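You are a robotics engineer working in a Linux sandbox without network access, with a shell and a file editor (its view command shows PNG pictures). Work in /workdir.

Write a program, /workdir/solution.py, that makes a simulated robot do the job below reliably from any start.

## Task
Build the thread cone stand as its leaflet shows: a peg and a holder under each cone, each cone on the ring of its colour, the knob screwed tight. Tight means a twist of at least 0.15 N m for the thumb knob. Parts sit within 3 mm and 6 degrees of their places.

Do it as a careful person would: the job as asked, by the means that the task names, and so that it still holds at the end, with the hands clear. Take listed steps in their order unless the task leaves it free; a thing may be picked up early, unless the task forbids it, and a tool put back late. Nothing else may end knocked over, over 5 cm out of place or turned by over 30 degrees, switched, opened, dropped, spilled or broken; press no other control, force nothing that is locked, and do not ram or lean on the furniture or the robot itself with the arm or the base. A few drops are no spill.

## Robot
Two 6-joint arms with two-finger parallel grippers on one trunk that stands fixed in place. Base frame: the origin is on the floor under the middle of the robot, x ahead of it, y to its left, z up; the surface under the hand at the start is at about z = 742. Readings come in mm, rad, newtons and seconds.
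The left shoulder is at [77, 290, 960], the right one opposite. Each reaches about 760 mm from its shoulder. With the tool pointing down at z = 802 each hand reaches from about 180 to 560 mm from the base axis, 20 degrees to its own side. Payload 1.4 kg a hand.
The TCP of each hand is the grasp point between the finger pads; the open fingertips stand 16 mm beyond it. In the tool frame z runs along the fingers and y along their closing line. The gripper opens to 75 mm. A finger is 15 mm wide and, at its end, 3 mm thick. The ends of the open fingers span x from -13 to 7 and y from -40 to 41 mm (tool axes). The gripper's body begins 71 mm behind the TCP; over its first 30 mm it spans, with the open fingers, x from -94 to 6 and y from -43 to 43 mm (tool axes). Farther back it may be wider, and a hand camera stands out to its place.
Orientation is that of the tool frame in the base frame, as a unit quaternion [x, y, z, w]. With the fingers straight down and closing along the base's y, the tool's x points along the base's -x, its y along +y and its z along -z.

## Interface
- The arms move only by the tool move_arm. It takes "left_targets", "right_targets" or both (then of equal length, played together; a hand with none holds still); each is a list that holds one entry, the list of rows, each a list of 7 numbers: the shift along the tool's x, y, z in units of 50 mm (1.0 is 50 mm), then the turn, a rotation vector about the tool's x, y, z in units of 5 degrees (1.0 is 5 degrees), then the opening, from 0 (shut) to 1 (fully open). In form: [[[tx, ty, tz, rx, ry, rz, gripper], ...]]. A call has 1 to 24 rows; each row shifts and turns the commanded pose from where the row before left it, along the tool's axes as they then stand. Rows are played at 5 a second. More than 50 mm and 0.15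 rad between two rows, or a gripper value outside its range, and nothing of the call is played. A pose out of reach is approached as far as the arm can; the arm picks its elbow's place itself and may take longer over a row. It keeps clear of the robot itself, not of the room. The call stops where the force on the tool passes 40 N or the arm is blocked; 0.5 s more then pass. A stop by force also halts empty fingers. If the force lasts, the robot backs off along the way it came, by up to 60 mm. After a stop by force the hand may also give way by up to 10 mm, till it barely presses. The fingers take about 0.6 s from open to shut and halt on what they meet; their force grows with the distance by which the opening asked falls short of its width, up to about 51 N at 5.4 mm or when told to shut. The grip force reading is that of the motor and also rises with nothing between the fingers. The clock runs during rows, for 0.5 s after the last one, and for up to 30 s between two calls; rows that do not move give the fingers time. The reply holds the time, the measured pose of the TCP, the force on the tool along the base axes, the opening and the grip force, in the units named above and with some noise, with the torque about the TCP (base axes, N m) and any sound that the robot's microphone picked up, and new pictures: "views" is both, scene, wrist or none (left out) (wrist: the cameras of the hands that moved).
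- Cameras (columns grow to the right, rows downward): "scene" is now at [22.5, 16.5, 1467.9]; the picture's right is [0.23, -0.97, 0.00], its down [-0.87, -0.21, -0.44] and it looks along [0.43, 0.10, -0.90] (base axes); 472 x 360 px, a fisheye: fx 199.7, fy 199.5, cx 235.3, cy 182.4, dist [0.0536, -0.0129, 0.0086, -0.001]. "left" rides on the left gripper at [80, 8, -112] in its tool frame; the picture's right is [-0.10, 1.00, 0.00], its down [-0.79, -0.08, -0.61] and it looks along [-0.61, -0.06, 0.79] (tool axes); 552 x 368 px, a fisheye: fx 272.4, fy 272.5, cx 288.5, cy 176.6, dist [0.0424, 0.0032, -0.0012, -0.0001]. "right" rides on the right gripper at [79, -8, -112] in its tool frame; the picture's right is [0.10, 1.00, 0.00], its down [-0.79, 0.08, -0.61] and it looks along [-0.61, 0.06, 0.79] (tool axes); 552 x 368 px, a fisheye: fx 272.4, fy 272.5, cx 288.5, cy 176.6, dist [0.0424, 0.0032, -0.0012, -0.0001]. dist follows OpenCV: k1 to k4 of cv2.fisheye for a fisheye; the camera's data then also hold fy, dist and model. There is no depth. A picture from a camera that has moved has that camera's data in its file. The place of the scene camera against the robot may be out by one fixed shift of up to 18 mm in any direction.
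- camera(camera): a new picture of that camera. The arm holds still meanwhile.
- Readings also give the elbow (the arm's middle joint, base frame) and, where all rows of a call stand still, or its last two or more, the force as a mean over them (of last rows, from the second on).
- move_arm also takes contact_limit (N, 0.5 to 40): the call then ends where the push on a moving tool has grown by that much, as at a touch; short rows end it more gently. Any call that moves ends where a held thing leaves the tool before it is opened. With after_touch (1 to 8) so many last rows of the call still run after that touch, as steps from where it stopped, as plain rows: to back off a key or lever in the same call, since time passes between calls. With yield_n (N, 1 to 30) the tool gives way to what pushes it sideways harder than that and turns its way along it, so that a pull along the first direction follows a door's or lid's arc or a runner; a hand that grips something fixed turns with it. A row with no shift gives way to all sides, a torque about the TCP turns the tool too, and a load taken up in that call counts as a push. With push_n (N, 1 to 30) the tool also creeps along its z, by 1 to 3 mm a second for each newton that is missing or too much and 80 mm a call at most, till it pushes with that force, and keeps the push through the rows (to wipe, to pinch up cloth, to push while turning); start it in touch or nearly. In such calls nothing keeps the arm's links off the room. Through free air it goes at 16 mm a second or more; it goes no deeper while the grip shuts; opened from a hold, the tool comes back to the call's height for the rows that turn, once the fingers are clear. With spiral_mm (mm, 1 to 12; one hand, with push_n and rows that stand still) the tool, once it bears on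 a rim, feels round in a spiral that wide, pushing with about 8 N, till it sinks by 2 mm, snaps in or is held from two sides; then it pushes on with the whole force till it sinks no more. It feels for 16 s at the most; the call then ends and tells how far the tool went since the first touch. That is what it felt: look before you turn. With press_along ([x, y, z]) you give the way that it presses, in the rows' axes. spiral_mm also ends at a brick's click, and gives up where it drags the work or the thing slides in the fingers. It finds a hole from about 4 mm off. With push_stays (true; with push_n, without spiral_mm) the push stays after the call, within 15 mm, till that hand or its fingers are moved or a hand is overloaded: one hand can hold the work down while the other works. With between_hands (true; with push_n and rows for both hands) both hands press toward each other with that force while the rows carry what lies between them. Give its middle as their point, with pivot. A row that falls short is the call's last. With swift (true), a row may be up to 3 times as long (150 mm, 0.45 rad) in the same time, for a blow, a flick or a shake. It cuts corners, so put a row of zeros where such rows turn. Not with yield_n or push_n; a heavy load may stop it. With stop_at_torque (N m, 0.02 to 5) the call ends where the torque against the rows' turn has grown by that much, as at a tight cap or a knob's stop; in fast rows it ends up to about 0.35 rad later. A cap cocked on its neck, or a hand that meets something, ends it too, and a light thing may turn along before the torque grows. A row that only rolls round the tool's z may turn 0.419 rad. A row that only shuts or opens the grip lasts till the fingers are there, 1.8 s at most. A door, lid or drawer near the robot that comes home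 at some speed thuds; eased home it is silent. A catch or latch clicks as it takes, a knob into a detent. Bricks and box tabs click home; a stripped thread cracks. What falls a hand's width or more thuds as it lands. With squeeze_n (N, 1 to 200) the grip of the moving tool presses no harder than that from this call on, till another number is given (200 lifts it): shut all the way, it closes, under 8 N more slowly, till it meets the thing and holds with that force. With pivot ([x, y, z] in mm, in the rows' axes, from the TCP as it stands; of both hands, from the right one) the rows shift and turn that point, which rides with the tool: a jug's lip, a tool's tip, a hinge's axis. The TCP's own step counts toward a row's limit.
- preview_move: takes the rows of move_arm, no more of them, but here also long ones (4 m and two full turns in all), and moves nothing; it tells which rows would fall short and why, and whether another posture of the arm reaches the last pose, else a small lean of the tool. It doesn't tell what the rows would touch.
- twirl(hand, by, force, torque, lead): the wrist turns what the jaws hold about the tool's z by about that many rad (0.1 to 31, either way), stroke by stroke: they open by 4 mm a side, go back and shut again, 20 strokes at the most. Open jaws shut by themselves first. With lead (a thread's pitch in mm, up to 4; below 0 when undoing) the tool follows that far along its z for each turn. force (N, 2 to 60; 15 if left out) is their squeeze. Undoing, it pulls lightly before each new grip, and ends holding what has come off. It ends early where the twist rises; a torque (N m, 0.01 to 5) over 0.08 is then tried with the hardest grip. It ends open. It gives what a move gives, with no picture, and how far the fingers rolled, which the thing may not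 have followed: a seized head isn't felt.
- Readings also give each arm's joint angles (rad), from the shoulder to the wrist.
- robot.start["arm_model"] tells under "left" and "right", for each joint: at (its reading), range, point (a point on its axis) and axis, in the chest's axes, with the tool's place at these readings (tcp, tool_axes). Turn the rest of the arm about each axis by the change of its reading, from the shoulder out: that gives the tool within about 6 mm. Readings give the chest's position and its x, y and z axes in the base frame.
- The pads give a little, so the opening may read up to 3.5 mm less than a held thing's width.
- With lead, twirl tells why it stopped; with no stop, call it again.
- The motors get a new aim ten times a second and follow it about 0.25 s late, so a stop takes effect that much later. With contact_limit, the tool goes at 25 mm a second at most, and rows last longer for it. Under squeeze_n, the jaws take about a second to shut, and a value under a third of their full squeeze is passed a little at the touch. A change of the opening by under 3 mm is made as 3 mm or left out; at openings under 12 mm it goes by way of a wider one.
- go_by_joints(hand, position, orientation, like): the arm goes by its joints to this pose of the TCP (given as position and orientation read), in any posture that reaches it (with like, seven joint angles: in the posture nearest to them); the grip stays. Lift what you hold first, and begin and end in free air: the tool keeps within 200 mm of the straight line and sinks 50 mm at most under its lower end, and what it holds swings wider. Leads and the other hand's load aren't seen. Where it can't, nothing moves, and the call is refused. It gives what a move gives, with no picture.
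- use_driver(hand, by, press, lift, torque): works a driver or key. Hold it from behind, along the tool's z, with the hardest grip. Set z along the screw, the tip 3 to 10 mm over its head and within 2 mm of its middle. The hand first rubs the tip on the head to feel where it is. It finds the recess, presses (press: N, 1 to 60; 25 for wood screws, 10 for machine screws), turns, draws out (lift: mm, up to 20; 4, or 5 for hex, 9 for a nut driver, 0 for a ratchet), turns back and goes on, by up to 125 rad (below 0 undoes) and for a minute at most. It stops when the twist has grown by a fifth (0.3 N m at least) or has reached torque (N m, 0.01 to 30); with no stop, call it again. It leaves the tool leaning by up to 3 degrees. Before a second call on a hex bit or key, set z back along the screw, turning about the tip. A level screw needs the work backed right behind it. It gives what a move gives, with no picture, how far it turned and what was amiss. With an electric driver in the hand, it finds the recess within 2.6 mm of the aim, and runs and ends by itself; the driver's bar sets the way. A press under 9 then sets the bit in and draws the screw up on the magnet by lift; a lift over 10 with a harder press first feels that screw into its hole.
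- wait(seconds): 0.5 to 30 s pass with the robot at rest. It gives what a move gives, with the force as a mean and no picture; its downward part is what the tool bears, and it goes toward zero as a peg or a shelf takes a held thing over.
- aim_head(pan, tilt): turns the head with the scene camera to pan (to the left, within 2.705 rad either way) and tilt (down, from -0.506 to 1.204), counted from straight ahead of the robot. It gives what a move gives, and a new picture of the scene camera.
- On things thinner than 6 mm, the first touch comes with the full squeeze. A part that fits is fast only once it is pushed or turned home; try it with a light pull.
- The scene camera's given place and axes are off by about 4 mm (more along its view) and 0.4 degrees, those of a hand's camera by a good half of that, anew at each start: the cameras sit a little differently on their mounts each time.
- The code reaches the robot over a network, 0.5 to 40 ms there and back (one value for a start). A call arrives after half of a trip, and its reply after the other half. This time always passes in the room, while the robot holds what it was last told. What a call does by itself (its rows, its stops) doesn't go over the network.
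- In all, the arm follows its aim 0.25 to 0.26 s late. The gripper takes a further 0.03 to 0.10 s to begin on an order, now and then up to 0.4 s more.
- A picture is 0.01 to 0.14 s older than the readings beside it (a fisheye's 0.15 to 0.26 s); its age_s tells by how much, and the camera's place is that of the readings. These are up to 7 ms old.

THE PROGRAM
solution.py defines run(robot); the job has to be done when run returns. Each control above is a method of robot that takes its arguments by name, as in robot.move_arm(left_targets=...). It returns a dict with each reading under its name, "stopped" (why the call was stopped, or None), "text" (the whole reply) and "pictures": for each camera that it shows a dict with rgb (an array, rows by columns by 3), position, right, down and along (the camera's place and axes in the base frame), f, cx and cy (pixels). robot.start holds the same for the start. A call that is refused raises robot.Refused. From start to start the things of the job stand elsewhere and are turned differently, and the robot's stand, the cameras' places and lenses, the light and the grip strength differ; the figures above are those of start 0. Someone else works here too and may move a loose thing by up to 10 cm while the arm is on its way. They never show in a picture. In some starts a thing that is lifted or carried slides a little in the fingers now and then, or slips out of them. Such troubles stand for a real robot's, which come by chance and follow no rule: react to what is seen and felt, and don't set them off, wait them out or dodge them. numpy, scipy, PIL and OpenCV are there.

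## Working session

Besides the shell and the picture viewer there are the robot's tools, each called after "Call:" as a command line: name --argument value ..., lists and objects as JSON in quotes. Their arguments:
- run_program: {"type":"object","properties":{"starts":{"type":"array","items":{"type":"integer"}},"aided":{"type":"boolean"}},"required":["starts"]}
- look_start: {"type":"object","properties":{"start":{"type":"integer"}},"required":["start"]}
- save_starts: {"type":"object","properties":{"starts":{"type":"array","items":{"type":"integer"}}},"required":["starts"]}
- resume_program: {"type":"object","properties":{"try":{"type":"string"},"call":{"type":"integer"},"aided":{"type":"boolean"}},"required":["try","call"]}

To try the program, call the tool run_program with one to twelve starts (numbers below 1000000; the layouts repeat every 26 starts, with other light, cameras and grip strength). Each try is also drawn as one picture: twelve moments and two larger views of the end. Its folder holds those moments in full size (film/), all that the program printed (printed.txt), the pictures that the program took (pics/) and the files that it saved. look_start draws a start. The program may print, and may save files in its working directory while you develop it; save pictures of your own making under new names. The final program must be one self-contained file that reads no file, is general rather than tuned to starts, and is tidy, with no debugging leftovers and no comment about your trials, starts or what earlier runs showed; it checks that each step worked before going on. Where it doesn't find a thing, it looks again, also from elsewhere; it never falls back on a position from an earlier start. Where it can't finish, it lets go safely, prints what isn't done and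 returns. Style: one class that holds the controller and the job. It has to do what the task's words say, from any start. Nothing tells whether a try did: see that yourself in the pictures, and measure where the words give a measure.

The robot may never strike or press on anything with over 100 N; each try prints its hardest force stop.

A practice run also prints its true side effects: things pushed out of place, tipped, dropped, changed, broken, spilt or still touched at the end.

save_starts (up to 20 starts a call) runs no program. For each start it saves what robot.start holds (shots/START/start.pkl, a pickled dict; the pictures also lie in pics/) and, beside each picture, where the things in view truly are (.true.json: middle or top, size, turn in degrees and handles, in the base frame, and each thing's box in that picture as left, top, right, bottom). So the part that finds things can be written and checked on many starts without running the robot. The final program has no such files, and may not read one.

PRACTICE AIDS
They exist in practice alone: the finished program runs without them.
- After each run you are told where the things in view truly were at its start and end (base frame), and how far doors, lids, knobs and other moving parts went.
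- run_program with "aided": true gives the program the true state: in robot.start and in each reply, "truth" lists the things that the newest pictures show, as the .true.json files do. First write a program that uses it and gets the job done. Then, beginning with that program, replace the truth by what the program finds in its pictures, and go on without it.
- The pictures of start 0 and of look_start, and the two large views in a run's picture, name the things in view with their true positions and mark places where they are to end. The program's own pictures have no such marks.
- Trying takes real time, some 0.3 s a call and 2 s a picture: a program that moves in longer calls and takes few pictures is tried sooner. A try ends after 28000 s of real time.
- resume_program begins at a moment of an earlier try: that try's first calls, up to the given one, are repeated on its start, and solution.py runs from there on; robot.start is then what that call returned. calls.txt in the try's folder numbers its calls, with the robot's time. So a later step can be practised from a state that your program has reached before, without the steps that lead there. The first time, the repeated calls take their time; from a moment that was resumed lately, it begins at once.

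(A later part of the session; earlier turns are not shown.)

```bash
cd /workdir; cat src/d_motion.py
```

```text
# ---------------------------------------------------------------------------------------------------- the job

class ConeStandJob:
    """Drives the robot through the leaflet's steps. A step that goes wrong raises RuntimeError and is tried anew."""

    def __init__(self, robot):
        self.robot = robot
        self.reading = robot.start
        self.random = np.random.default_rng(0)
        self.arms = [self.new_arm("left", -1), self.new_arm("right", 1)]
        self.trunk = new_thing("trunk", np.eye(4))
        self.base, self.leaflet, self.rack = new_thing("base"), new_thing("leaflet"), new_thing("rack")
        self.things = [self.trunk, self.base, self.leaflet, self.rack]
        self.things += [new_thing("cone", colour=colour) for colour in RINGS]
        self.things += [new_thing(kind) for kind in ["mast"] + ["peg"] * 4 + ["cross"] + ["holder"] * 4 + ["knob"]]
        self.table = 742.0
        self.table_tones = {}
        self.foreseen = []
        self.held = self.errand = None

    # ------------------------------------------------------------------------------------------------ moving

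    def new_arm(self, name, side):
        """An arm as its readings have it (given), and as it is found to be (root, offsets, its camera's mount)."""
        root = shift([60, -300 * side, 960])
        arm = Record(name=name, side=side, given=Record(side=side, root=root), root=root, offsets=np.zeros(6),
                     lag=np.zeros(6), gap=FULL_GAP, astray=False)
        arm.aim = self.read_tool(arm)
        arm.mount = arm.given.mount = inverse(arm.aim) @ camera_pose(self.reading["pictures"][name])
        return arm

    def other(self, arm):
        return self.arms[arm is self.arms[0]]

    def read_tool(self, arm):
        axes = Rotation.from_quat(self.reading[arm.name + "_orientation"]).as_rotvec()
        return shift(self.reading[arm.name + "_position"]) @ turn(axes)

    def joints(self, arm, given=None):
        """The true joint angles now, or those that go with a pose in the terms of the readings."""
        q = joints_for(arm.given, self.read_tool(arm) if given is None else given)
        return q + arm.offsets + sag(arm, q)

    def gap(self, arm):
        return self.reading[arm.name + "_finger_gap"]

    def holds(self, arm):
        return self.held is not None and self.held.arm is arm

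    def is_parked(self, arm):
        return np.abs(self.joints(arm) - PARKED).max() < 0.15

    def aimed(self, arm):
        return self.joints(arm, arm.aim)

    def tool(self, arm):
        return tool_at(arm, self.joints(arm))

    def play(self, arm, aims=(), gap=None, hold=1, **options):
        """Send the joints' aims through these angles, a row for each. Returns why the robot stopped, if it did."""
        if gap is not None:
            arm.gap = gap
        steps = []
        for q in aims:
            target, pieces = tool_at(arm.given, q - arm.offsets - sag(arm, q)), 2
            while pieces > 1:
                rest = inverse(arm.aim) @ target
                move, spin = origin(rest), rotation_vector(rest)
                pieces = np.ceil(max(np.linalg.norm(move) / 49, np.linalg.norm(spin) / 0.148, 0.5))
                steps.append(np.round(np.r_[move / 50, np.degrees(spin) / 5] / pieces, 3))
                arm.aim = arm.aim @ shift(steps[-1][:3] * 50) @ turn(np.radians(steps[-1][3:] * 5))
        rows = [[*step.tolist(), arm.gap / FULL_GAP] for step in steps + [np.zeros(6)] * hold]
        for first in range(0, len(rows), 24):
            self.reading = self.robot.move_arm(**{arm.name + "_targets": [rows[first:first + 24]]}, **options)
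            arm.astray |= "out of reach" in self.reading["text"]
            if self.reading["stopped"]:
                arm.aim = self.read_tool(arm)
                return self.reading["stopped"]
        return None

    def move(self, arm, aims=(), gap=None, hold=1, **options):
        stopped = self.play(arm, aims, gap, hold, **options)
        if stopped:
            raise RuntimeError(f"the {arm.name} arm was stopped: {stopped}")

    def follow(self, arm, path, gap=None, speed=1.0):
        """Go through free air along a path of joint angles, easing in and out."""
        for _ in range(2):
            corners = np.vstack([self.aimed(arm), path])
            dense = np.vstack([np.linspace(a, b, 30) for a, b in zip(corners, corners[1:])])
            steps = inverse(tool_at(arm, dense[:-1])) @ tool_at(arm, dense[1:])
            rows = np.r_[0, np.cumsum(np.max([np.linalg.norm(origin(steps), axis=1) / 45,
                                              np.linalg.norm(rotation_vector(steps), axis=1) / 0.135,
                                              np.abs(np.diff(dense, axis=0)).max(1) / 0.16], axis=0) / speed + 1e-9)]
            count = int(rows[-1] + 2.8)
            pace = np.minimum(np.minimum(np.arange(count) + 1, count - np.arange(count)) / 2.5, 1)
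            marks = np.cumsum(pace) / pace.sum() * rows[-1]
            self.move(arm, np.stack([np.interp(marks, rows, column) for column in dense.T], 1), gap, hold=2)
            if not arm.astray:
                arm.lag = self.aimed(arm) - self.joints(arm)
                return
            arm.aim, arm.astray, path = self.read_tool(arm), False, corners[-1:]
        raise RuntimeError(f"the {arm.name} arm could not get where it was sent")

    def go(self, arm, goal, gap=None):
        """Take an arm to these joint angles, round all that is known and high over what may have been moved."""
        loaded = self.holds(arm)
        width = KINDS[self.held.part.kind].width if loaded else gap or arm.gap

        def room(q):
            return self.clearance(arm, q, width, loaded, other_joints=self.joints(self.other(arm)))

        def over(q):
            lowest = origin(tool_at(arm, q) @ (self.held.pose if loaded else shift(16 * Z)))[2]
            lifts = np.arange(self.table + 140 - lowest, 10, -20)
            raised = joints_for(arm, shift(np.outer(np.r_[lifts, 0], Z)) @ tool_at(arm, q))
            rooms = room(raised)
            return raised[:-1][rooms[:-1] > min(rooms[-1], TRAVEL_ROOM) - 3][:1]

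        start = np.clip(self.joints(arm), JOINT_LOW + arm.offsets + 0.02, JOINT_HIGH + arm.offsets - 0.02)
        stations = [start, *over(start), *over(goal), goal]
        self.follow(arm, np.vstack([self.route(arm, a, b, room) for a, b in zip(stations, stations[1:])]), gap)

    def park(self, but=None):
        for arm in self.arms:
            if arm is not but and not self.is_parked(arm):
                self.go(arm, PARKED)

    def travel(self, arm, goal, gap=None):
        """As go, with the other arm out of the way."""
        self.park(but=arm)
        self.go(arm, goal, gap)

    def line(self, arm, target, gap=None, speed=0.5):
        """Move the tool straight to a pose, allowing for how far the joints trail their aims."""
        start = self.tool(arm)
        shares = np.linspace(0, 1, 6)[1:]
        poses = (shift(origin(start) + shares[:, None] * origin(target - start))
                 @ turn(rotation_vector(target @ inverse(start)), shares) @ turn(rotation_vector(start)))
        self.follow(arm, joints_for(arm, poses) + arm.lag, gap, speed)

    def settle(self, arm, target, tolerance=1.5):
        """Nudge the tool till the readings put it at the pose."""
        for _ in range(3):
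            if np.abs(origin(target - self.tool(arm))).max() < tolerance:
                break
            self.move(arm, [self.aimed(arm) + 0.9 * (joints_for(arm, target) - self.joints(arm))])
            arm.lag = self.aimed(arm) - self.joints(arm)

    def held_pose(self):
        arm = self.held.arm
        return tool_at(arm, self.joints(arm) - FLEX * (self.aimed(arm) - self.joints(arm) - arm.lag)) @ self.held.pose

    def bear(self, steps, hold=1, **options):
        """Lead the held part through steps (pose, force at its foot[, torque]), as far as what it touches lets it."""
        arm, aims = self.held.arm, []
        for pose, *load in steps:
            q = joints_for(arm, pose @ inverse(self.held.pose))
            aims.append(q + arm.lag + (1 + FLEX) * joint_give(arm, q, origin(pose), *load))
        return self.play(arm, aims, hold=hold, **options)

    # ------------------------------------------------------------------------------------------------ planning

    def clearance(self, arm, q, gap, loaded=False, ignore=(), other_joints=PARKED):
        """The least room round the arm at each set of joint angles, up to ROOMY; below zero where it can't go."""
        q = np.asarray(q)
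        in_hand = hand_balls(gap)
        if loaded:
            balls = np.array(KINDS[self.held.part.kind].balls, float)
            in_hand = np.vstack([in_hand, np.c_[carry(self.held.pose, balls[:, :3]), balls[:, 3]]])
        result = np.minimum(joint_room(q - arm.offsets) * 300, ROOMY)
        possible = result > 0
        if not possible.any():
            return result
        middles, radii = arm_balls(arm, q[possible], in_hand)
        middles[:, :FINGERTIP_BALLS, 2] += 14
        radii = np.broadcast_to(radii, middles.shape[:2])
        room = middles[..., 2] - radii - self.table
        for thing in self.known() + self.foreseen:
            if any(thing is other for other in ignore) or self.held and thing is self.held.part:
                continue
            for piece in thing.pieces:
                frame = thing.pose @ piece.frame
                reach = np.abs(frame[:3, :3]) @ piece.half + ROOMY + 55
                near = middles[..., 2] < frame[2, 3] + reach[2]
                for axis in (0, 1):
                    near &= np.abs(middles[..., axis] - frame[axis, 3]) < reach[axis]
                if thing.kind == "trunk":
                    near[:, -1] = False
                if near.any():
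                    room[near] = np.minimum(room[near], distance(piece, carry(inverse(frame), middles[near])) - radii[near])
        count = len(in_hand)
        own = distance(SHOULDER, middles[:, :count] - origin(arm.root) - origin(SHOULDER.frame)) - radii[:, :count]
        room[:, :count] = np.minimum(room[:, :count], own)
        for ball, radius in zip(*arm_balls(self.other(arm), other_joints, np.array([(-20, 0, -40, 85), (10, 0, -125, 100)]))):
            room = np.minimum(room, np.linalg.norm(middles - ball, axis=-1) - radius - radii)
        result[possible] = np.minimum(result[possible], room.min(1))
        return result

    def route(self, arm, start, goal, room):
        """A clear path of joint angles from start to goal: the shortest through a cloud of random stations."""
        ends = np.array([start, goal])
        end_room = room(ends)

        def is_clear(a, b, wanted):
            q = np.linspace(a, b, int(np.abs(b - a).max() / 0.03) + 2)
            slack = end_room - 3 + 60 * np.maximum(np.abs(q[:, None] - ends).max(-1) - 0.05, 0)
            return np.all(room(q) >= np.minimum(slack.min(1), wanted))

        if is_clear(start, goal, TRAVEL_ROOM):
            return ends[1:]
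        for wanted, spread in ((TRAVEL_ROOM, 0.15), (TRAVEL_ROOM, 0.3), (12, 0.3), (8, 0.5)):
            shares = np.clip(self.random.uniform(-0.4, 1.4, (300, 1)), 0, 1)
            scatter = self.random.normal([0, -0.8, 0, 0, 0, 0], 1, (300, 6)) * self.random.uniform(0.3, 1.5, (300, 1))
            cloud = start + shares * (goal - start) + spread * scatter
            raised = joints_for(arm, shift(np.outer([30, 60, 100, 150, 200], Z))[:, None] @ tool_at(arm, ends))
            cloud = np.vstack([raised.reshape(-1, 6), cloud])
            nodes = np.vstack([ends, cloud[room(cloud) >= wanted][:90]])
            lengths = np.linalg.norm((nodes[:, None] - nodes) * [1.5, 1.5, 1, 1, 1, 0.7], axis=-1) + 0.05
            lengths[0, 1] = lengths[1, 0] = np.inf
            checked = set()
            for _ in range(250):
                cost, before = dijkstra(lengths, indices=1, return_predecessors=True)
                if np.isinf(cost[0]):
                    break
                path = [0]
                while path[-1] != 1:
                    path.append(before[path[-1]])
                for a, b in zip(path, path[1:]):
                    if (a, b) not in checked and not is_clear(nodes[a], nodes[b], wanted):
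                        lengths[a, b] = lengths[b, a] = np.inf
                        break
                    checked.add((a, b))
                else:
                    return nodes[path[1:]]
        raise RuntimeError(f"the {arm.name} arm has no clear way")

    def rate(self, arm, part, poses):
        """How good each row of tool poses is for handling the part: the room round the arm, less for a big twist.

        It is below zero where the room is too tight to plan on, and endlessly so where there is none.
        """
        q = joints_for(arm, poses)
        room = self.clearance(arm, q, open_gap(part.kind), ignore=[part]).min(-1)
        score = np.minimum(room, 20) + 0.1 * room - 1.5 * np.abs(q[..., 0, 5]) - 2 * np.abs(q[..., 0, 4] - np.pi / 2)
        return np.select([room >= LEAST_ROOM, room > 0], [score + 10, score - 50], -np.inf)

    def rate_picks(self, arm, part, pose, tilts=TILTS):
        """Scores and tool poses for gripping a part at a pose, by tilt and way round."""
        tools = pose @ grip_poses(part.kind, tilts)
        lifts = shift(np.outer(np.linspace(0, hover_height(part.kind), 4), Z))
        return self.rate(arm, part, lifts @ tools[:, :, None]), tools

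    def rate_fits(self, arm, part, goal, grips, leaning=True):
        """Scores and lean directions for fitting a part at its goal, for tool poses given in the part's frame."""
        spec, tools = KINDS[part.kind], goal @ grips
        lifts = shift(np.outer(np.linspace(0, max(spec.clear + 20, hover_height(part.kind)), 5), Z))
        score = self.rate(arm, part, lifts @ tools[..., None, :, :])
        q = joints_for(arm, tools)
        push = np.where(tools[..., 2, 2] < -np.cos(STEEP), spec.push, min(spec.push, 10))
        score[(q[..., 3] > JOINT_HIGH[3] - 0.005 * push) | (q[..., 2] > JOINT_HIGH[2] - 0.004 * push)] -= 60
        across = unit(tools[..., :3, 1] * [1, 1, 0])
        ways = np.stack([np.cross(across, Z), np.cross(Z, across)], -2)
        if spec.lean and leaning:
            leaned = shift(spec.entry * Z) @ about(origin(goal), turn(np.cross(Z, ways), spec.lean)) @ tools[..., None, :, :]
            leans = self.rate(arm, part, leaned[..., None, :, :])
            score = np.minimum(score, leans.max(-1) + 2)
            return score, np.take_along_axis(ways, leans.argmax(-1)[..., None, None], -2)[..., 0, :]
        return score, ways[..., 0, :]

    def plan(self, parts, goals):
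        """For every part and goal, the best way to pick the one and fit it at the other with one hand."""
        kind, plans = parts[0].kind, {}
        handy = -0.06 * np.abs(np.degrees(TILTS) - 15) - 0.1 * np.maximum(np.degrees(TILTS) - 35, 0)
        for arm in self.arms:
            fits = [self.rate_fits(arm, parts[0], goal, grip_poses(kind, TILTS))[0].max(1) for goal in goals]
            for i, part in enumerate(parts):
                picks, tools = self.rate_picks(arm, part, part.pose)
                for j, fit in enumerate(fits):
                    score = np.minimum(picks.max(1), fit) + 0.2 * (picks.max(1) + fit) + handy
                    k = score.argmax()
                    if np.isfinite(score[k]) and ((i, j) not in plans or score[k] > plans[i, j].score):
                        grip = inverse(part.pose) @ tools[k, picks[k].argmax()]
                        plans[i, j] = Record(score=score[k], arm=arm, part=part, grip=grip, tilt=TILTS[k])
        return plans
```

```bash
cd /workdir; cat src/e_see.py
```

```text
    # ------------------------------------------------------------------------------------------------ looking

    def known(self, but=None):
        return [thing for thing in self.things if thing.pose is not None and thing is not but]

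    def loose(self):
        """The parts that are neither fitted nor held."""
        return [thing for thing in self.things
                if thing.kind in KINDS and thing.seat is None and not (self.held and thing is self.held.part)]

    def set_base(self, pose):
        self.base.pose = pose
        for thing in self.things:
            if thing.seat is not None:
                thing.pose = None if pose is None else pose @ thing.seat @ shift(thing.proud * Z)

    def balance(self, camera, view):
        """Set a view's tones against those of the table's top, as this camera has seen it so far."""
        bare = on_table(on_level(view, self.table), -150) & np.isinf(depth_map(view, self.known()))
        self.table_tones.setdefault(camera, []).append(view.tone[::2, ::2][bare][::20])
        view.tone = view.tone - np.median(np.vstack(self.table_tones[camera]), 0)
        return view

    def look(self, arm):
        """A picture from a hand's camera."""
        picture = self.robot.camera(camera=arm.name)["pictures"][arm.name]
        if self.held:
            self.held.part.pose = self.held_pose()
        hand = Record(kind="hand", pose=self.tool(arm), pieces=hand_pieces(self.gap(arm)))
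        return self.balance(arm.name, new_view(picture, hand.pose @ arm.mount, [hand]))

    def look_from_head(self, pan):
        picture = self.robot.aim_head(pan=pan, tilt=1.0)["pictures"]["scene"]
        return self.balance("scene", new_view(picture, camera_pose(picture)))

    def look_round(self, arm):
        """Pictures from high over a hand's half of the table, looking left and right."""
        views = []
        for station in LOOKOUTS[self.clearance(arm, LOOKOUTS, FULL_GAP, self.holds(arm)) > LEAST_ROOM]:
            self.travel(arm, station, None if self.holds(arm) else FULL_GAP)
            views.append(self.look(arm))
        return views

    def best_views(self, views, thing):
        """The few views that show most of a thing."""
        shares = [match([view], [depth_map(view, self.known(thing))], thing, thing.pose[None])[1][0] for view in views]
        worth = [share ** 2 / np.linalg.norm(middle(thing) - origin(view.pose)) for share, view in zip(shares, views)]
        return [views[k] for k in np.argsort(worth)[:-4:-1]]

    def find_near(self, views, thing, spread=4, spin=3):
        """Find a thing close to where it is taken to be."""
        return locate(self.best_views(views, thing), thing, self.known(thing), shift(middle(thing)),
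                      [spread, spread, 0, 0, 0, spin])

    def guesses(self, views, thing, fallen):
        """A few poses that a missing thing may have, where the views show its tint."""
        tint, spin = tints_of(thing)[0], 180 if fallen else 90 if thing is self.rack else 45
        alike = [other for other in self.known() if other.pieces[0].tint in (tint, None)]
        seeds = [(likeness(view.tone[::2, ::2], TINTS[tint]) > 0.6) & np.isinf(depth_map(view, alike)) for view in views]
        hidden = [depth_map(view, self.known()) for view in views]
        for floor in (0, BASE_TOP) if fallen else (0,):
            for rest in resting_poses(thing, fallen):
                guess = new_thing(thing.kind, shift((self.table + floor) * Z) @ rest)
                levels = [on_level(view, middle(guess)[2]) * [1, 1, 0] for view in views]
                blobs = [cells & on_table(level) for cells, level in zip(seeds, levels)]
                spots = np.vstack([level[cells] for cells, level in zip(blobs, levels)])
                odds = np.concatenate([blob_shares(cells) for cells in blobs])
                odds *= (room_at(spots + (self.table + 20) * Z, self.known()) < 0) == bool(floor)
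                if odds.any():
                    spots = self.random.choice(spots, 1000, p=odds / odds.sum())
                    poses = shift(spots) @ turn(Z, np.radians(self.random.uniform(-spin, spin, 1000))) @ guess.pose
                    scores = match(views, hidden, thing, poses, 0.7 * leeway(thing))[0]
                    for _ in range(4):
                        if scores.max() > 0.15:
                            yield poses[scores.argmax()]
                            scores[np.linalg.norm(spots - spots[scores.argmax()], axis=1) < 3 * leeway(thing)] = 0

    def search(self, views, thing, fallen):
        """Look all over the views for a missing thing: standing as it was laid out, or fallen in any way."""
        if thing.kind in ("peg", "mast") and not fallen and self.rack.pose is not None:
            poses, spreads = [self.rack.pose @ shift([x, 0, RACK_FLOOR]) for x in RACK_SLOTS], (3, 0)
        else:
            poses, spreads = self.guesses(views, thing, fallen), (leeway(thing), 12)
        best = Record(score=FOUND, pose=None)
        for guess in (new_thing(thing.kind, pose, thing.colour) for pose in poses):
            if best.score < SURE and room_at(middle(guess), self.known()) > 3:
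                found = self.find_near(views, guess, *spreads)
                if found.score > best.score and found.shown > 0.5:
                    best = found
        thing.pose = best.pose
        if thing is self.base and best.pose is not None:
            self.set_base(turned_to_rings(self.best_views(views, thing)[0], best.pose))
        self.note('SEARCH', name(thing), fallen, *([] if best.pose is None else [middle(thing), best.pose[2, 2], best.score, best.shown]))  #dbg

    def take_stock(self, views, things):
        """Bring what is known of these things up to date with the views."""
        for thing in things:
            if thing.pose is not None:
                found = self.find_near(views, thing)
                if found.shown > 0.4:
                    if found.score <= FOUND: self.note('LOST', name(thing), origin(thing.pose), found.score, found.shown)  #dbg
                    thing.pose = found.pose if found.score > FOUND else None
        self.set_base(self.base.pose)
        for fallen in (False, True):
            for thing in things:
                if thing.pose is None and (thing.kind in KINDS or not fallen):
                    self.search(views, thing, fallen)

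    def sight_base(self, view, spread):
        """The camera's pose in the base's frame, where the base may seem so far off, and the share of its rings seen."""
        frame = shift(middle(self.base))
        pose = nudged(self.base, frame, seek([view], [depth_map(view, self.known(self.base))], self.base, frame,
                                             spread * np.array([1, 1, 0.5, 0.1, 0.1, 0.15])))
        cameras = inverse(np.array([pose, self.base.pose]))[:, None] @ view.pose
        cameras = (cameras @ turn(np.radians(grid(*[np.linspace(-2, 2, 5)] * 3)))).reshape(-1, 4, 4)
        return fit_rings(view, cameras[ring_scores(view, cameras).argmax()], inverse(self.base.pose) @ view.pose,
                         spread * np.array([1, 1, 0.25, 0.05, 0.05, 0.25]) * (1 if spread < 5 else 10))

    def calibration_stations(self, arm, count=7):
        """Joint angles from which a hand's camera sees the base's rings well, as unlike each other as can be."""
        *place, yaw, tilt, roll = self.random.uniform([-230, -330, 130, -2.2, -0.3, -0.6], [130, 330, 300, 2.2, 0.7, 0.6],
                                                      (8000, 6)).T
        tools = shift(origin(self.base.pose) + np.transpose(place)) @ turn(Z, yaw) @ turn(Y, np.pi - tilt) @ turn(X, roll)
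        view = new_view(self.robot.start["pictures"][arm.name], arm.mount)
        rings = carry(self.base.pose, ring_marks(6)[0])
        pixels = project(view, rings, tools @ arm.mount)
        hand = depth_map(view, [Record(kind="hand", pose=np.eye(4), pieces=hand_pieces(FULL_GAP))])
        shown = (np.isinf(at_cells(hand, pixels + [0, 15])) & in_picture(view, pixels, 20)).mean(1)
        away = origin(tools @ arm.mount) - rings.mean(0)
        q = joints_for(arm, tools)
        worth = shown ** 3 * np.minimum(unit(away)[:, 2], 0.8) / np.maximum(np.linalg.norm(away, axis=1), 280) * (q[:, 2] > 0.9)
        for way in (0 * Z, X, -X, Y, -Y):
            tried = worth > 0.3 * worth.max()
            worth[tried] *= self.clearance(arm, joints_for(arm, shift(30 * way) @ tools[tried]), FULL_GAP) >= TRAVEL_ROOM
            worth[~tried] = 0
        chosen = [np.argmax(worth / (1 + np.abs(q[:, 5])))]
        while len(chosen) < count:
            unlike = np.linalg.norm(np.clip(q[:, None] - q[chosen], -1, 1), axis=-1).min(1)
            chosen.append(np.argmax(unlike * worth ** 1.5))
        self.note('stations', (worth > 0).sum(), worth[chosen] * 3500)  #dbg
        return q[sorted((k for k in chosen if worth[k] > 0), key=lambda k: -np.inf if k == chosen[0] else q[k, 5])]

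    def calibrate(self, arm):
        """Find what an arm's readings and its camera's mount are off by, from views of the base's rings."""
        angles, cameras, misfit = [], [], np.inf
        for station in self.calibration_stations(arm):
            if self.clearance(arm, [station], FULL_GAP)[0] > LEAST_ROOM:
                self.travel(arm, station)
                camera, share = self.sight_base(self.look(arm), 8 if cameras else 25)
                self.note('cal', arm.name, share)  #dbg
                if share > 0.4:
                    angles.append(self.joints(arm) - arm.offsets)
                    cameras.append(self.base.pose @ camera)
                    model, misfit = fit_arm(arm, np.array(angles), np.array(cameras), middle(self.base))
                    arm.offsets, arm.root, arm.mount = model.offsets, model.root, model.mount
        self.note('calibrated', len(cameras), misfit, np.degrees(arm.offsets), origin(arm.root - arm.given.root))  #dbg
        return len(cameras) >= 5 and misfit < 2.5

    def find_large_things(self):
        """Find base, leaflet and rack from the head, or failing that from the hands."""
        large = [self.base, self.leaflet, self.rack]
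        for pan in (0.0, 0.4, -0.4):
            if pan == 0 or any(thing.pose is None for thing in large):
                self.take_stock([self.look_from_head(pan)], large)
        for arm in self.arms:
            for view in self.look_round(arm) if self.base.pose is None or self.rack.pose is None else []:
                self.take_stock([view], [thing for thing in large if thing.pose is None])
        if self.base.pose is None or self.rack.pose is None:
            raise RuntimeError("the base or the rack of pegs is nowhere to be seen")

    def get_bearings(self):
        """With the arms out of the head's sight, find the large things; then fit each arm's model against the base."""
        for arm in self.arms:
            self.follow(arm, [self.joints(arm) - [0, 0.35, 0, 0, 0, 0], PARKED])
        for _ in range(3):
            self.find_large_things()
            self.foreseen = [new_thing("clutter", shift(self.table * Z))]
            self.foreseen += [new_thing("mast", self.rack.pose @ shift([x, 0, RACK_FLOOR])) for x in RACK_SLOTS[::4]]
            if all(self.calibrate(arm) for arm in self.arms):
                self.trunk.pose = shift(sum(origin(arm.root - arm.given.root) for arm in self.arms) / 2)
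                self.foreseen = []
                return
            self.park()
        raise RuntimeError("the hands' cameras don't agree with the arms' readings")

    def survey(self):
        """Look over the whole table with both hands, and find where all loose things now are."""
        arms = [self.held.arm] if self.held else sorted(self.arms, key=self.is_parked)
        self.take_stock([view for arm in arms for view in self.look_round(arm)], [self.base, self.rack] + self.loose())
        if self.base.pose is None:
            raise RuntimeError("the base is nowhere to be seen")

    def find_base_again(self, view, point):
        """Set the base's pose from a hand's picture, so that it is right against this hand at a point on the base."""
        self.set_base(shift((self.table - self.base.pose[2, 3]) * Z) @ self.base.pose)
        rings = carry(self.base.pose, ring_marks()[0])
        pixels, hidden = project(view, rings), depth_map(view, self.known(self.base))
        due = np.mean(in_picture(view, pixels, 15) & (at_cells(hidden, pixels) > np.linalg.norm(rings - origin(view.pose), axis=1)))
        for spread in (4, 15):
            camera, share = self.sight_base(view, spread)
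            if share > max(0.1, 0.3 * due):
                seen = view.pose @ inverse(camera)
                pose = shift(carry(seen, point)) @ turn(Z, heading(seen)) @ shift(-point)
                self.note('base', share, due, origin(pose - self.base.pose), np.degrees(rotation_vector(seen @ inverse(self.base.pose))))  #dbg
                return self.set_base(pose)
            self.note('NO BASE', share, due)  #dbg
            if due < 0.35:
                return
        raise RuntimeError("the base is no longer where it was")

    def inspect(self, arm, part):
        """From just above a loose part, see that it is still there, and exactly where."""
        found = locate([self.look(arm)], part, self.known(part), shift(middle(part)), [4.5, 4.5, 2.5, 0, 0, 2])
        self.note('inspect', origin(found.pose - part.pose), found.score, found.shown, 'err', self.error(part, found.pose))  #dbg
        if found.score < GONE:
            part.pose = None
            raise RuntimeError(f"the {name(part)} is no longer where it was")
        part.pose = found.pose

    def see_seated(self, views, part):
        """Whether a part shows at its seat. If it does, note how far it stands proud."""
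        self.find_base_again(views[-1], origin(part.seat))
        found = locate(views, part, self.known(part), part.pose, [0.7, 0.7, 4, 1.5, 1.5, 2])
        self.note('VERIFY', name(part), part.proud, origin(found.pose - self.base.pose @ part.seat), found.score, found.shown, 'true', self.true_seat(part, part.seat))  #dbg
        if found.score > GONE:
            part.pose, part.proud = found.pose, max(origin(found.pose - self.base.pose @ part.seat)[2], 0)
        return found.score > GONE

    def grips(self):
        """Whether the fingers stand as wide as the part that they should hold."""
        return abs(self.gap(self.held.arm) + 1 - KINDS[self.held.part.kind].width) < 5

    def check_hold(self, view):
        """See that the part is in the fingers, and how it sits there."""
        part, tool = self.held.part, self.tool(self.held.arm)
        if not self.grips():
            raise RuntimeError(f"the {name(part)} is not in the fingers")
        pads = tool @ shift(KINDS[part.kind].grip[1] * Z) @ turn(Y, np.arctan2(self.held.pose[0, 2], self.held.pose[2, 2]))
        found, slid = (locate([view], part, self.known(part), pads, spreads)
                       for spreads in ([0.8, 0.5, 0.5, 0.2, 0.2, 0.3], [3, 0.4, 6, 0.3, 5, 0.5]))
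        if slid.score > found.score + 0.15:
            self.note('SLID', found.score, slid.score)  #dbg
            found = slid
        self.note('hold', origin(inverse(pads) @ found.pose @ inverse(part.pose) @ pads), np.degrees(rotation_vector(inverse(pads) @ found.pose @ inverse(part.pose) @ pads)), found.score, found.shown, 'err', self.error(part, part.pose), '->', self.error(part, found.pose), 'gap', self.gap(self.held.arm))  #dbg
        if found.score > GONE:
            part.pose, self.held.pose = found.pose, inverse(tool) @ found.pose
```

```bash
cd /workdir; cat src/f_job.py
```

```text
    # ------------------------------------------------------------------------------------------------ handling

    def hover_over(self, arm, part, grip):
        self.travel(arm, joints_for(arm, shift(hover_height(part.kind) * Z) @ part.pose @ grip), open_gap(part.kind))

    def take_hold(self, arm, part, grip, squeeze):
        """Come down on a part till the tool has the pose grip in the part's frame, and shut the fingers."""
        self.line(arm, shift(8 * Z) @ part.pose @ grip)
        self.line(arm, part.pose @ grip, speed=0.2)
        self.settle(arm, part.pose @ grip)
        self.move(arm, gap=0, hold=3, squeeze_n=squeeze)
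        off = origin(inverse(self.tool(arm)) @ part.pose @ grip)
        self.held = Record(arm=arm, part=part, pose=shift(off * [1, 0, 1]) @ inverse(grip))
        self.note('gripped', off, self.gap(arm), self.reading[arm.name + '_grip_force'])  #dbg
        if not self.grips():
            raise RuntimeError(f"the fingers missed the {name(part)}")

    def pick(self, arm, part, grip):
        """Take a part and lift it clear."""
        self.hover_over(arm, part, grip)
        self.inspect(arm, part)
        self.take_hold(arm, part, grip, KINDS[part.kind].squeeze)
        self.line(arm, shift(35 * Z) @ self.tool(arm), speed=0.3)
        self.check_hold(self.look(arm))

    def open_fingers(self, arm, gap):
        """Take the load off the arm, so that it doesn't spring, and open its fingers."""
        self.move(arm, [self.joints(arm)], hold=0)
        self.move(arm, [self.joints(arm)], gap, hold=3)
        arm.lag = np.zeros(6)

    def let_go(self):
        """Leave the held part where it is and rise clear of it. Returns views of it from below and from above."""
        arm, part = self.held.arm, self.held.part
        part.pose, self.held = self.held_pose(), None
        self.open_fingers(arm, open_gap(part.kind))
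        close = self.look(arm)
        self.line(arm, shift(hover_height(part.kind) * Z) @ self.tool(arm))
        return [close, self.look(arm)]

    def aim_at(self, seat):
        """Look from above a seat: where the held part has to go, by the base and by what stands there already."""
        kind, view = self.held.part.kind, self.look(self.held.arm)
        mouth = origin(seat) + KINDS[kind].entry * Z
        self.find_base_again(view, mouth)
        self.check_hold(view)
        goal, mouth = self.base.pose @ seat, carry(self.base.pose, mouth)
        for thing in self.things:
            if thing.kind == KINDS[kind].onto and thing.seat is not None and np.allclose(origin(thing.seat - seat)[:2], 0):
                foot = self.base.pose @ shift(origin(seat) * [1, 1, 0] + MAST_FOOT * Z)
                found = locate([view], thing, self.known(thing), foot, [0.3, 0.3, 0.5, 1, 1, 1])
                off = carry(found.pose @ inverse(thing.pose), mouth) - mouth
                self.note('onto', off, found.score, found.shown, 'err', self.error(thing, thing.pose, 1), '->', self.error(thing, found.pose, 1))  #dbg
                if found.score > GONE:
                    goal = shift(off * [1, 1, 0]) @ goal
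        return goal

    def bring(self, seat):
        """Carry the held part to just above its seat. Returns the seat as it is turned to suit, and the way to lean."""
        arm, part = self.held.arm, self.held.part
        spec = KINDS[part.kind]
        seats = seat @ turn(Z, np.arange(spec.sides) * 2 * np.pi / spec.sides)
        score, ways = self.rate_fits(arm, part, self.base.pose @ seat, inverse(seat) @ seats @ inverse(self.held.pose))
        best = stroke(score > 0)[0] if part.kind == "knob" and score.max() > 0 else score.argmax()
        self.note('bring', name(part), score[best], ways[best])  #dbg
        if np.isinf(score[best]):
            raise RuntimeError(f"the {name(part)} can't be fitted as it is held")
        self.travel(arm, joints_for(arm, shift((spec.clear + 22) * Z) @ self.base.pose @ seats[best] @ inverse(self.held.pose)))
        return seats[best], ways[best]

    def height_over(self, goal):
        return origin(self.held_pose() - goal)[2]

    def hook_in(self, goal, way):
        """Lean the part so that its rim catches in the opening, draw it to the middle and stand it up.

        Returns how much higher than expected it touched.
        """
        spec, arm, across = KINDS[self.held.part.kind], self.held.arm, np.cross(Z, way)
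        mouth, draw = shift(spec.entry * Z) @ goal, np.sign(spec.drag) * way

        def at(height, along, lean):
            return shift(height * Z + along * draw) @ about(origin(mouth), turn(across, lean * spec.lean)) @ mouth

        back, tool = -abs(spec.drag), inverse(self.held.pose)
        self.line(arm, at(spec.clear - spec.entry + 12, back, 1) @ tool, speed=0.4)
        self.settle(arm, at(spec.clear - spec.entry + 12, back, 1) @ tool, 2.5)
        self.line(arm, at(5, back, 1) @ tool, speed=0.2)
        self.settle(arm, at(5, back, 1) @ tool, 1.2)
        self.trace('hover', mouth, draw)  #dbg
        self.bear([(at(z, back, 1), -push * Z) for z, push in ((3, 0), (1, 0), (0, 0.8), (0, 1.6), (0, 2.5))])
        self.trace('touch', mouth, draw)  #dbg
        touch = np.clip(self.height_over(mouth), -3, 8)
        mouth = shift(touch * Z) @ mouth
        for force, push in ((0.8, 2), (1.2, 2), (1.6, 2), (2, 1.8), (2.3, 1.6)):
            off = origin(self.held_pose() - mouth)
            if off[2] < -3 or off @ draw > 8:
                break
            toward = unit(max(1 - off @ draw, 2.5) * draw - off @ across * across)
            self.bear([(at(-1, 0, 1), force * (toward + side * across) - push * Z) for side in (0, 0.5, -0.5, 0)])
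            self.trace(f'drag {force}', mouth, draw)  #dbg
        self.bear([(at(-1 - 3 * share, 0, 1 - share), (1 - share) * draw - 3 * Z) for share in np.arange(1, 7) / 6])
        self.trace('upright', mouth, draw)  #dbg
        return touch

    def press(self, goal, push):
        """Press the part down with a force, rocking it a little so that it can't jam."""
        here = shift(max(self.height_over(goal), -5) * Z) @ goal
        rocks = turn(Z, np.arange(7) * 1.2)[:, :3, 0] * np.array([0.5, 1, 1, 1, 1, 0.5, 0])[:, None]
        stopped = self.bear([(here, force * (0.1 * rock - Z)) for rock, force in zip(rocks, np.linspace(push - 3, push, 7))])
        self.trace(f'push {push:.0f}', goal, X)  #dbg
        return stopped

    def is_started(self, goal):
        """Whether the part has gone in: it sinks well under a light push, or else it withstands a light pull."""
        entry = KINDS[self.held.part.kind].entry
        for push in (6, 9):
            if self.height_over(goal) > entry - 8:
                self.press(goal, push)
        height = self.height_over(goal)
        if entry - 8 < height < entry - 1.5:
            self.bear([(shift(height * Z) @ goal, pull * Z) for pull in (-6, -3, 0, 1.5, 2.5)])
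            self.trace('pull', goal, X)  #dbg
            return self.height_over(goal) < height + 2
        return height <= entry - 8

    def push_home(self, goal):
        """Press the part into its place with a force that grows till it is there. Returns whether it got there."""
        most = KINDS[self.held.part.kind].push if self.held.pose[2, 2] < -np.cos(STEEP) else 10
        for push in range(10, most + 1, 5):
            before = self.height_over(goal)
            if self.press(goal, push) or before < 3 or before - 2 < self.height_over(goal) < 6:
                break
        here = shift(origin(self.held_pose() - goal)) @ goal
        self.bear([(here, -force * Z) for force in np.linspace(push, 1, push // 4 + 1)[1:]])
        self.trace('eased', goal, X)  #dbg
        return before < 3 or before - 2 < origin(here - goal)[2] < 6

    def slide_down(self, goal):
        """Lower the part along its peg."""
        start = origin(self.held_pose() - goal)
        self.bear([(shift([*start[:2], z]) @ goal, -Z) for z in np.linspace(start[2], 2, int(abs(start[2]) / 8) + 2)[1:]])
        self.trace('slid', goal, X)  #dbg

    def engage(self, seat, way):
        """Get the held part started in or on what takes it. Returns its goal."""
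        arm, part = self.held.arm, self.held.part
        spec = KINDS[part.kind]
        for along, aside in NEAR_MISSES:
            goal = self.aim_at(seat)
            tried = shift(along * (np.sign(spec.drag) or 0.5) * way + aside * np.cross(Z, way)) @ goal
            if part.kind == "knob":
                started = self.start_thread(tried)
            elif part.kind == "cone":
                self.settle(arm, shift((spec.clear + 22) * Z) @ tried @ inverse(self.held.pose))
                self.line(arm, shift(10 * Z) @ tried @ inverse(self.held.pose))
                started = self.is_started(goal)
            else:
                goal = shift(self.hook_in(tried, way) * Z) @ goal
                started = self.is_started(goal)
            if started:
                return goal
            self.note('MISSED')  #dbg
            arm.lag = np.zeros(6)
            self.line(arm, shift((spec.clear + 22) * Z) @ goal @ inverse(self.held.pose))
        raise RuntimeError(f"the {name(part)} did not go in")

    def leave(self, goal, felt_home):
        """Let go of a part at its seat. It is home if it felt so and looks so."""
        part = self.held.part
        part.proud = 0.0 if felt_home else max(self.height_over(goal), 0)
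        part.home = self.see_seated(self.let_go(), part) and felt_home and part.proud < 4

    def fit(self, seat):
        """Start the held part in its seat on the base, and send it home if this grip allows."""
        part = self.held.part
        seat, way = self.bring(seat)
        goal = self.engage(seat, way)
        part.seat, part.proud = seat, self.height_over(goal)
        if part.kind == "knob":
            self.turn_down(goal, 0, self.stroke_end(goal))
        elif KINDS[part.kind].entry > 20:
            self.slide_down(goal)
        self.leave(goal, part.kind != "knob" and self.push_home(goal))

    def finish(self, part):
        """Take a better grip on a part that is started, and push or screw it home."""
        options = []
        for arm in self.arms:
            for tilt, grips in zip(TILTS, grip_poses(part.kind, TILTS)):
                scores = self.rate_fits(arm, part, self.base.pose @ part.seat, grips, leaning=False)[0]
                first, count = stroke(scores > 0) if part.kind == "knob" else (scores.argmax(), 0)
                options.append((scores[first] + 5 * count - 10 * abs(tilt - 0.2) - 30 * (tilt > STEEP), arm, grips[first]))
        score, arm, grip = max(options, key=lambda option: option[0])
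        self.note('===== FINISH', name(part), arm.name, np.degrees(np.arctan2(-grip[2, 0], -grip[2, 2])), score)  #dbg
        if np.isinf(score):
            raise RuntimeError(f"the {name(part)} is out of reach at its seat")
        self.hover_over(arm, part, grip)
        if not self.see_seated([self.look(arm)], part):
            part.pose = part.seat = None
            raise RuntimeError(f"the {name(part)} is not at its seat")
        goal = self.base.pose @ part.seat
        part.pose = shift(carry(part.pose, origin(grip)) - carry(goal, origin(grip))) @ goal
        if part.kind == "knob":
            goal = shift(origin(part.pose - goal) * [1, 1, 0]) @ goal
            self.take_hold(arm, part, grip, LIGHT_GRIP)
            self.leave(goal, self.screw(goal, grip))
        else:
            self.take_hold(arm, part, grip, KINDS[part.kind].squeeze)
            self.leave(goal, self.push_home(goal))

    def start_thread(self, goal):
        """Set the knob on the stud and stir it till it drops onto the thread. Returns whether it did."""
        arm, entry = self.held.arm, KINDS["knob"].entry
        self.line(arm, shift((entry + 6) * Z) @ goal @ inverse(self.held.pose), speed=0.2)
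        self.settle(arm, shift((entry + 6) * Z) @ goal @ inverse(self.held.pose), 0.8)
        self.trace('hover', goal, X)  #dbg
        self.bear([(shift((entry + z) * Z) @ goal, -push * Z) for z, push in ((3, 0), (0, 0), (0, 1.5), (0, 3))])
        self.trace('touch', goal, X)  #dbg
        for force in (0.8, 1.6, 0.8, 0):
            self.bear([(shift((entry - 2) * Z) @ goal, force * way - 3 * Z) for way in turn(Z, np.arange(8) * np.pi / 4)[:, :3, 0]])
            self.trace('stir', goal, X)  #dbg
        return self.height_over(goal) < entry - 1

    def twist(self):
        return self.reading[self.held.arm.name + "_torque"][2]

    def stroke_end(self, goal):
        """How far the hand can turn the knob clockwise from its goal."""
        angles = np.arange(0, -5, -0.13)
        scores = self.rate_fits(self.held.arm, self.held.part, goal, turn(Z, angles) @ inverse(self.held.pose))[0]
        return angles[np.argmin(np.r_[scores[1:] > 0, False])]

    def turn_down(self, goal, start, end):
        here = shift(self.height_over(goal) * Z) @ goal
        self.bear([(here @ turn(Z, angle), -3 * Z) for angle in np.linspace(start, end, int((start - end) / 0.13) + 2)[1:]])
        self.trace('turned', goal @ turn(Z, end), X)  #dbg

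    def screw(self, goal, grip):
        """Turn the knob down stroke by stroke with a light grip, then tighten it with a hard one, if it can be."""
        arm, end, stiff = self.held.arm, self.stroke_end(goal), False
        for _ in range(int(50 / max(-end, 0.8)) + 4):
            angle = 0.0
            while angle > end and not (stiff and self.twist() >= TIGHT):
                step = end if not stiff else -0.035 if self.twist() > STIFF else -0.1
                self.turn_down(goal, angle, angle + step)
                angle += step
            if stiff and self.twist() >= TIGHT:
                return True
            stiff = self.twist() > STIFF
            self.open_fingers(arm, 46)
            self.follow(arm, joints_for(arm, shift(3 * Z) @ goal @ turn(Z, np.linspace(end, 0, 12)[1:]) @ grip))
            self.settle(arm, shift(3 * Z) @ goal @ grip, 1)
            self.knob_truth(arm)  #dbg
            self.move(arm, gap=0, hold=3, squeeze_n=KINDS["knob"].squeeze if stiff else LIGHT_GRIP)
            if not self.grips():
                break
        return False

    def set_down(self, spot):
        """Stand the held part on the table."""
        arm, tool = self.held.arm, inverse(self.held.pose)
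        self.travel(arm, joints_for(arm, shift(40 * Z) @ spot @ tool))
        self.line(arm, shift(6 * Z) @ spot @ tool)
        self.bear([(shift(z * Z) @ spot, -push * Z) for z, push in ((3, 0), (0, 0), (0, 1.5), (0, 3))])
        self.let_go()

    def relay(self, part):
        """Pick a part that can't be fitted from where it is, for a free spot from which it can; if there is one."""
        goals = [self.base.pose @ seat for colour, seat in self.open_seats(part.kind).items() if part.colour in (None, colour)]
        spots = grid(np.arange(250, 600, 35), np.arange(-420, 421, 35), [self.table])
        room = room_at(spots + 12 * Z, self.known(part)) - max(np.hypot(x, y) + r for x, y, _, r in KINDS[part.kind].balls)
        detour = (np.linalg.norm(spots - origin(part.pose), axis=1) + np.linalg.norm(spots - origin(goals[0]), axis=1)
                  + np.abs(spots[:, 0] - 380) - 3 * np.minimum(room, 90))
        picks = [self.rate_picks(arm, part, part.pose) for arm in self.arms]
        self.foreseen = self.still_to_come(part.kind)
        fits = [np.max([self.rate_fits(arm, part, goal, grip_poses(part.kind, TILTS))[0].max(1) for goal in goals], 0)
                for arm in self.arms]
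        best = None
        for count, index in enumerate(index for index in np.argsort(detour) if room[index] > 25):
            spot = shift(spots[index]) @ turn(Z, self.random.uniform(0, 2 * np.pi))
            there = [self.rate_picks(arm, part, spot) for arm in self.arms]
            onward = max(np.minimum(scores.max(1), fit).max() for (scores, _), fit in zip(there, fits))
            for arm, (pick_scores, pick_tools), (set_scores, set_tools) in zip(self.arms, picks, there):
                scores = np.minimum(pick_scores.max(1), set_scores.max(1)) - np.abs(TILTS - 0.2) + onward
                k = scores.argmax()
                if np.isfinite(scores[k]) and onward > 0 and (best is None or scores[k] > best[0]):
                    grip = inverse(part.pose) @ pick_tools[k, pick_scores[k].argmax()]
                    best = scores[k], arm, grip, set_tools[k, set_scores[k].argmax()] @ inverse(grip)
            if best and count >= 15:
                break
        self.foreseen = []
        if best is None:
            return False
        _, arm, grip, spot = best
        self.note('RELAY', name(part), arm.name, origin(part.pose), origin(spot), best[0])  #dbg
        self.errand = lambda: self.set_down(spot)
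        self.pick(arm, part, grip)
        return True

    # ------------------------------------------------------------------------------------------------ the steps

    def open_seats(self, kind):
        """The seats of a kind of part that are still empty, by the colour of their ring."""
        places = RINGS if kind in ("peg", "holder", "cone") else {None: (0, 0)}
        seats = {colour: shift([*at, KINDS[kind].foot]) for colour, at in places.items()}
        taken = [thing.seat for thing in self.things if thing.kind == kind and thing.seat is not None]
        return {colour: seat for colour, seat in seats.items() if not any(np.allclose(origin(seat - other), 0) for other in taken)}

    def still_to_come(self, kind):
        """The parts that will stand on the base by the time that this kind has its turn."""
        return [new_thing(earlier, self.base.pose @ seat) for earlier in list(KINDS)[:list(KINDS).index(kind)]
                for seat in self.open_seats(earlier).values()]

    def hemmed_in(self, kind):
        """Loose parts for later steps that can be reached now, but no more once the stand has grown."""
        for part in self.loose():
            if part.kind not in ("peg", "mast", kind) and part.pose is not None and np.linalg.norm(origin(part.pose - self.base.pose)) < 250:
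                self.foreseen = self.still_to_come(part.kind)
                then = max(self.rate_picks(arm, part, part.pose)[0].max() for arm in self.arms)
                self.foreseen = []
                if then < 0 <= max(self.rate_picks(arm, part, part.pose)[0].max() for arm in self.arms):
                    yield part

    def fetch(self, kind):
        """Pick one more part of a kind: of those that suit each other, the pair whose seat is farthest away."""
        seats = self.open_seats(kind)
        parts = [thing for thing in self.loose() if thing.kind == kind and thing.pose is not None]
        if not parts:
            raise RuntimeError(f"no {kind} is to be seen")
        goals = [self.base.pose @ seat for seat in seats.values()]
        plans = self.plan(parts, goals)
        scores = np.array([[-1000 if part.colour not in (None, colour) else plans[i, j].score if (i, j) in plans else -100
                            for j, colour in enumerate(seats)] for i, part in enumerate(parts)])
        i, j = max(zip(*linear_sum_assignment(-scores)), key=lambda pair: min(scores[pair], 25) + 0.05 * goals[pair[1]][0, 3])
        if scores[i, j] < 0 and self.relay(parts[i]):
            return
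        if (i, j) not in plans:
            raise RuntimeError(f"the {name(parts[i])} can't be brought to its place")
        plan = plans[i, j]
        self.note('=====', name(plan.part), plan.arm.name, np.degrees(plan.tilt), plan.score, origin(plan.part.pose), list(seats)[j])  #dbg
        self.errand = lambda: self.fit(list(seats.values())[j])
        self.pick(plan.arm, plan.part, plan.grip)

    def undone(self):
        """The parts that are not yet home, in the leaflet's order."""
        return [thing for kind in KINDS for thing in self.things if thing.kind == kind and not thing.home]

    def next_step(self):
        started = [part for part in self.undone() if part.seat is not None]
        if self.held:
            self.errand()
        elif started and started[0].tries < 3:
            started[0].tries += 1
            self.finish(started[0])
        elif started:
            print(f"The {name(started[0])} goes no farther, and may not be home.")
            started[0].home = True
        elif not any(self.relay(part) for part in self.hemmed_in(self.undone()[0].kind)):
            self.fetch(self.undone()[0].kind)

    def free_hand(self):
        """Open a hand that has lost its part, or whose part is started at its seat."""
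        if self.held and self.held.part.seat is not None:
            self.let_go()
        elif self.held and not self.grips():
            self.open_fingers(self.held.arm, open_gap(self.held.part.kind))
            self.held.part.pose = self.held = None

    def build(self):
        """Go through the steps. After a mishap, see anew where everything is and go on from there."""
        self.get_bearings()
        for _ in range(MOST_MISHAPS):
            try:
                self.free_hand()
                self.survey()
                self.report()  #dbg
                while self.undone():
                    self.next_step()
                return
            except (RuntimeError, self.robot.Refused) as trouble:
                self.note('TROUBLE', trouble)  #dbg
                print(f"Looking again, because {trouble}.")

    def run(self):
        for stage in (self.build, self.free_hand, self.park):
            try:
                stage()
            except (RuntimeError, self.robot.Refused) as trouble:
                print(f"Stopped, because {trouble}.")
        print("Not in place: " + ", ".join(map(name, self.undone())) if self.undone() else "The stand is built.")
```

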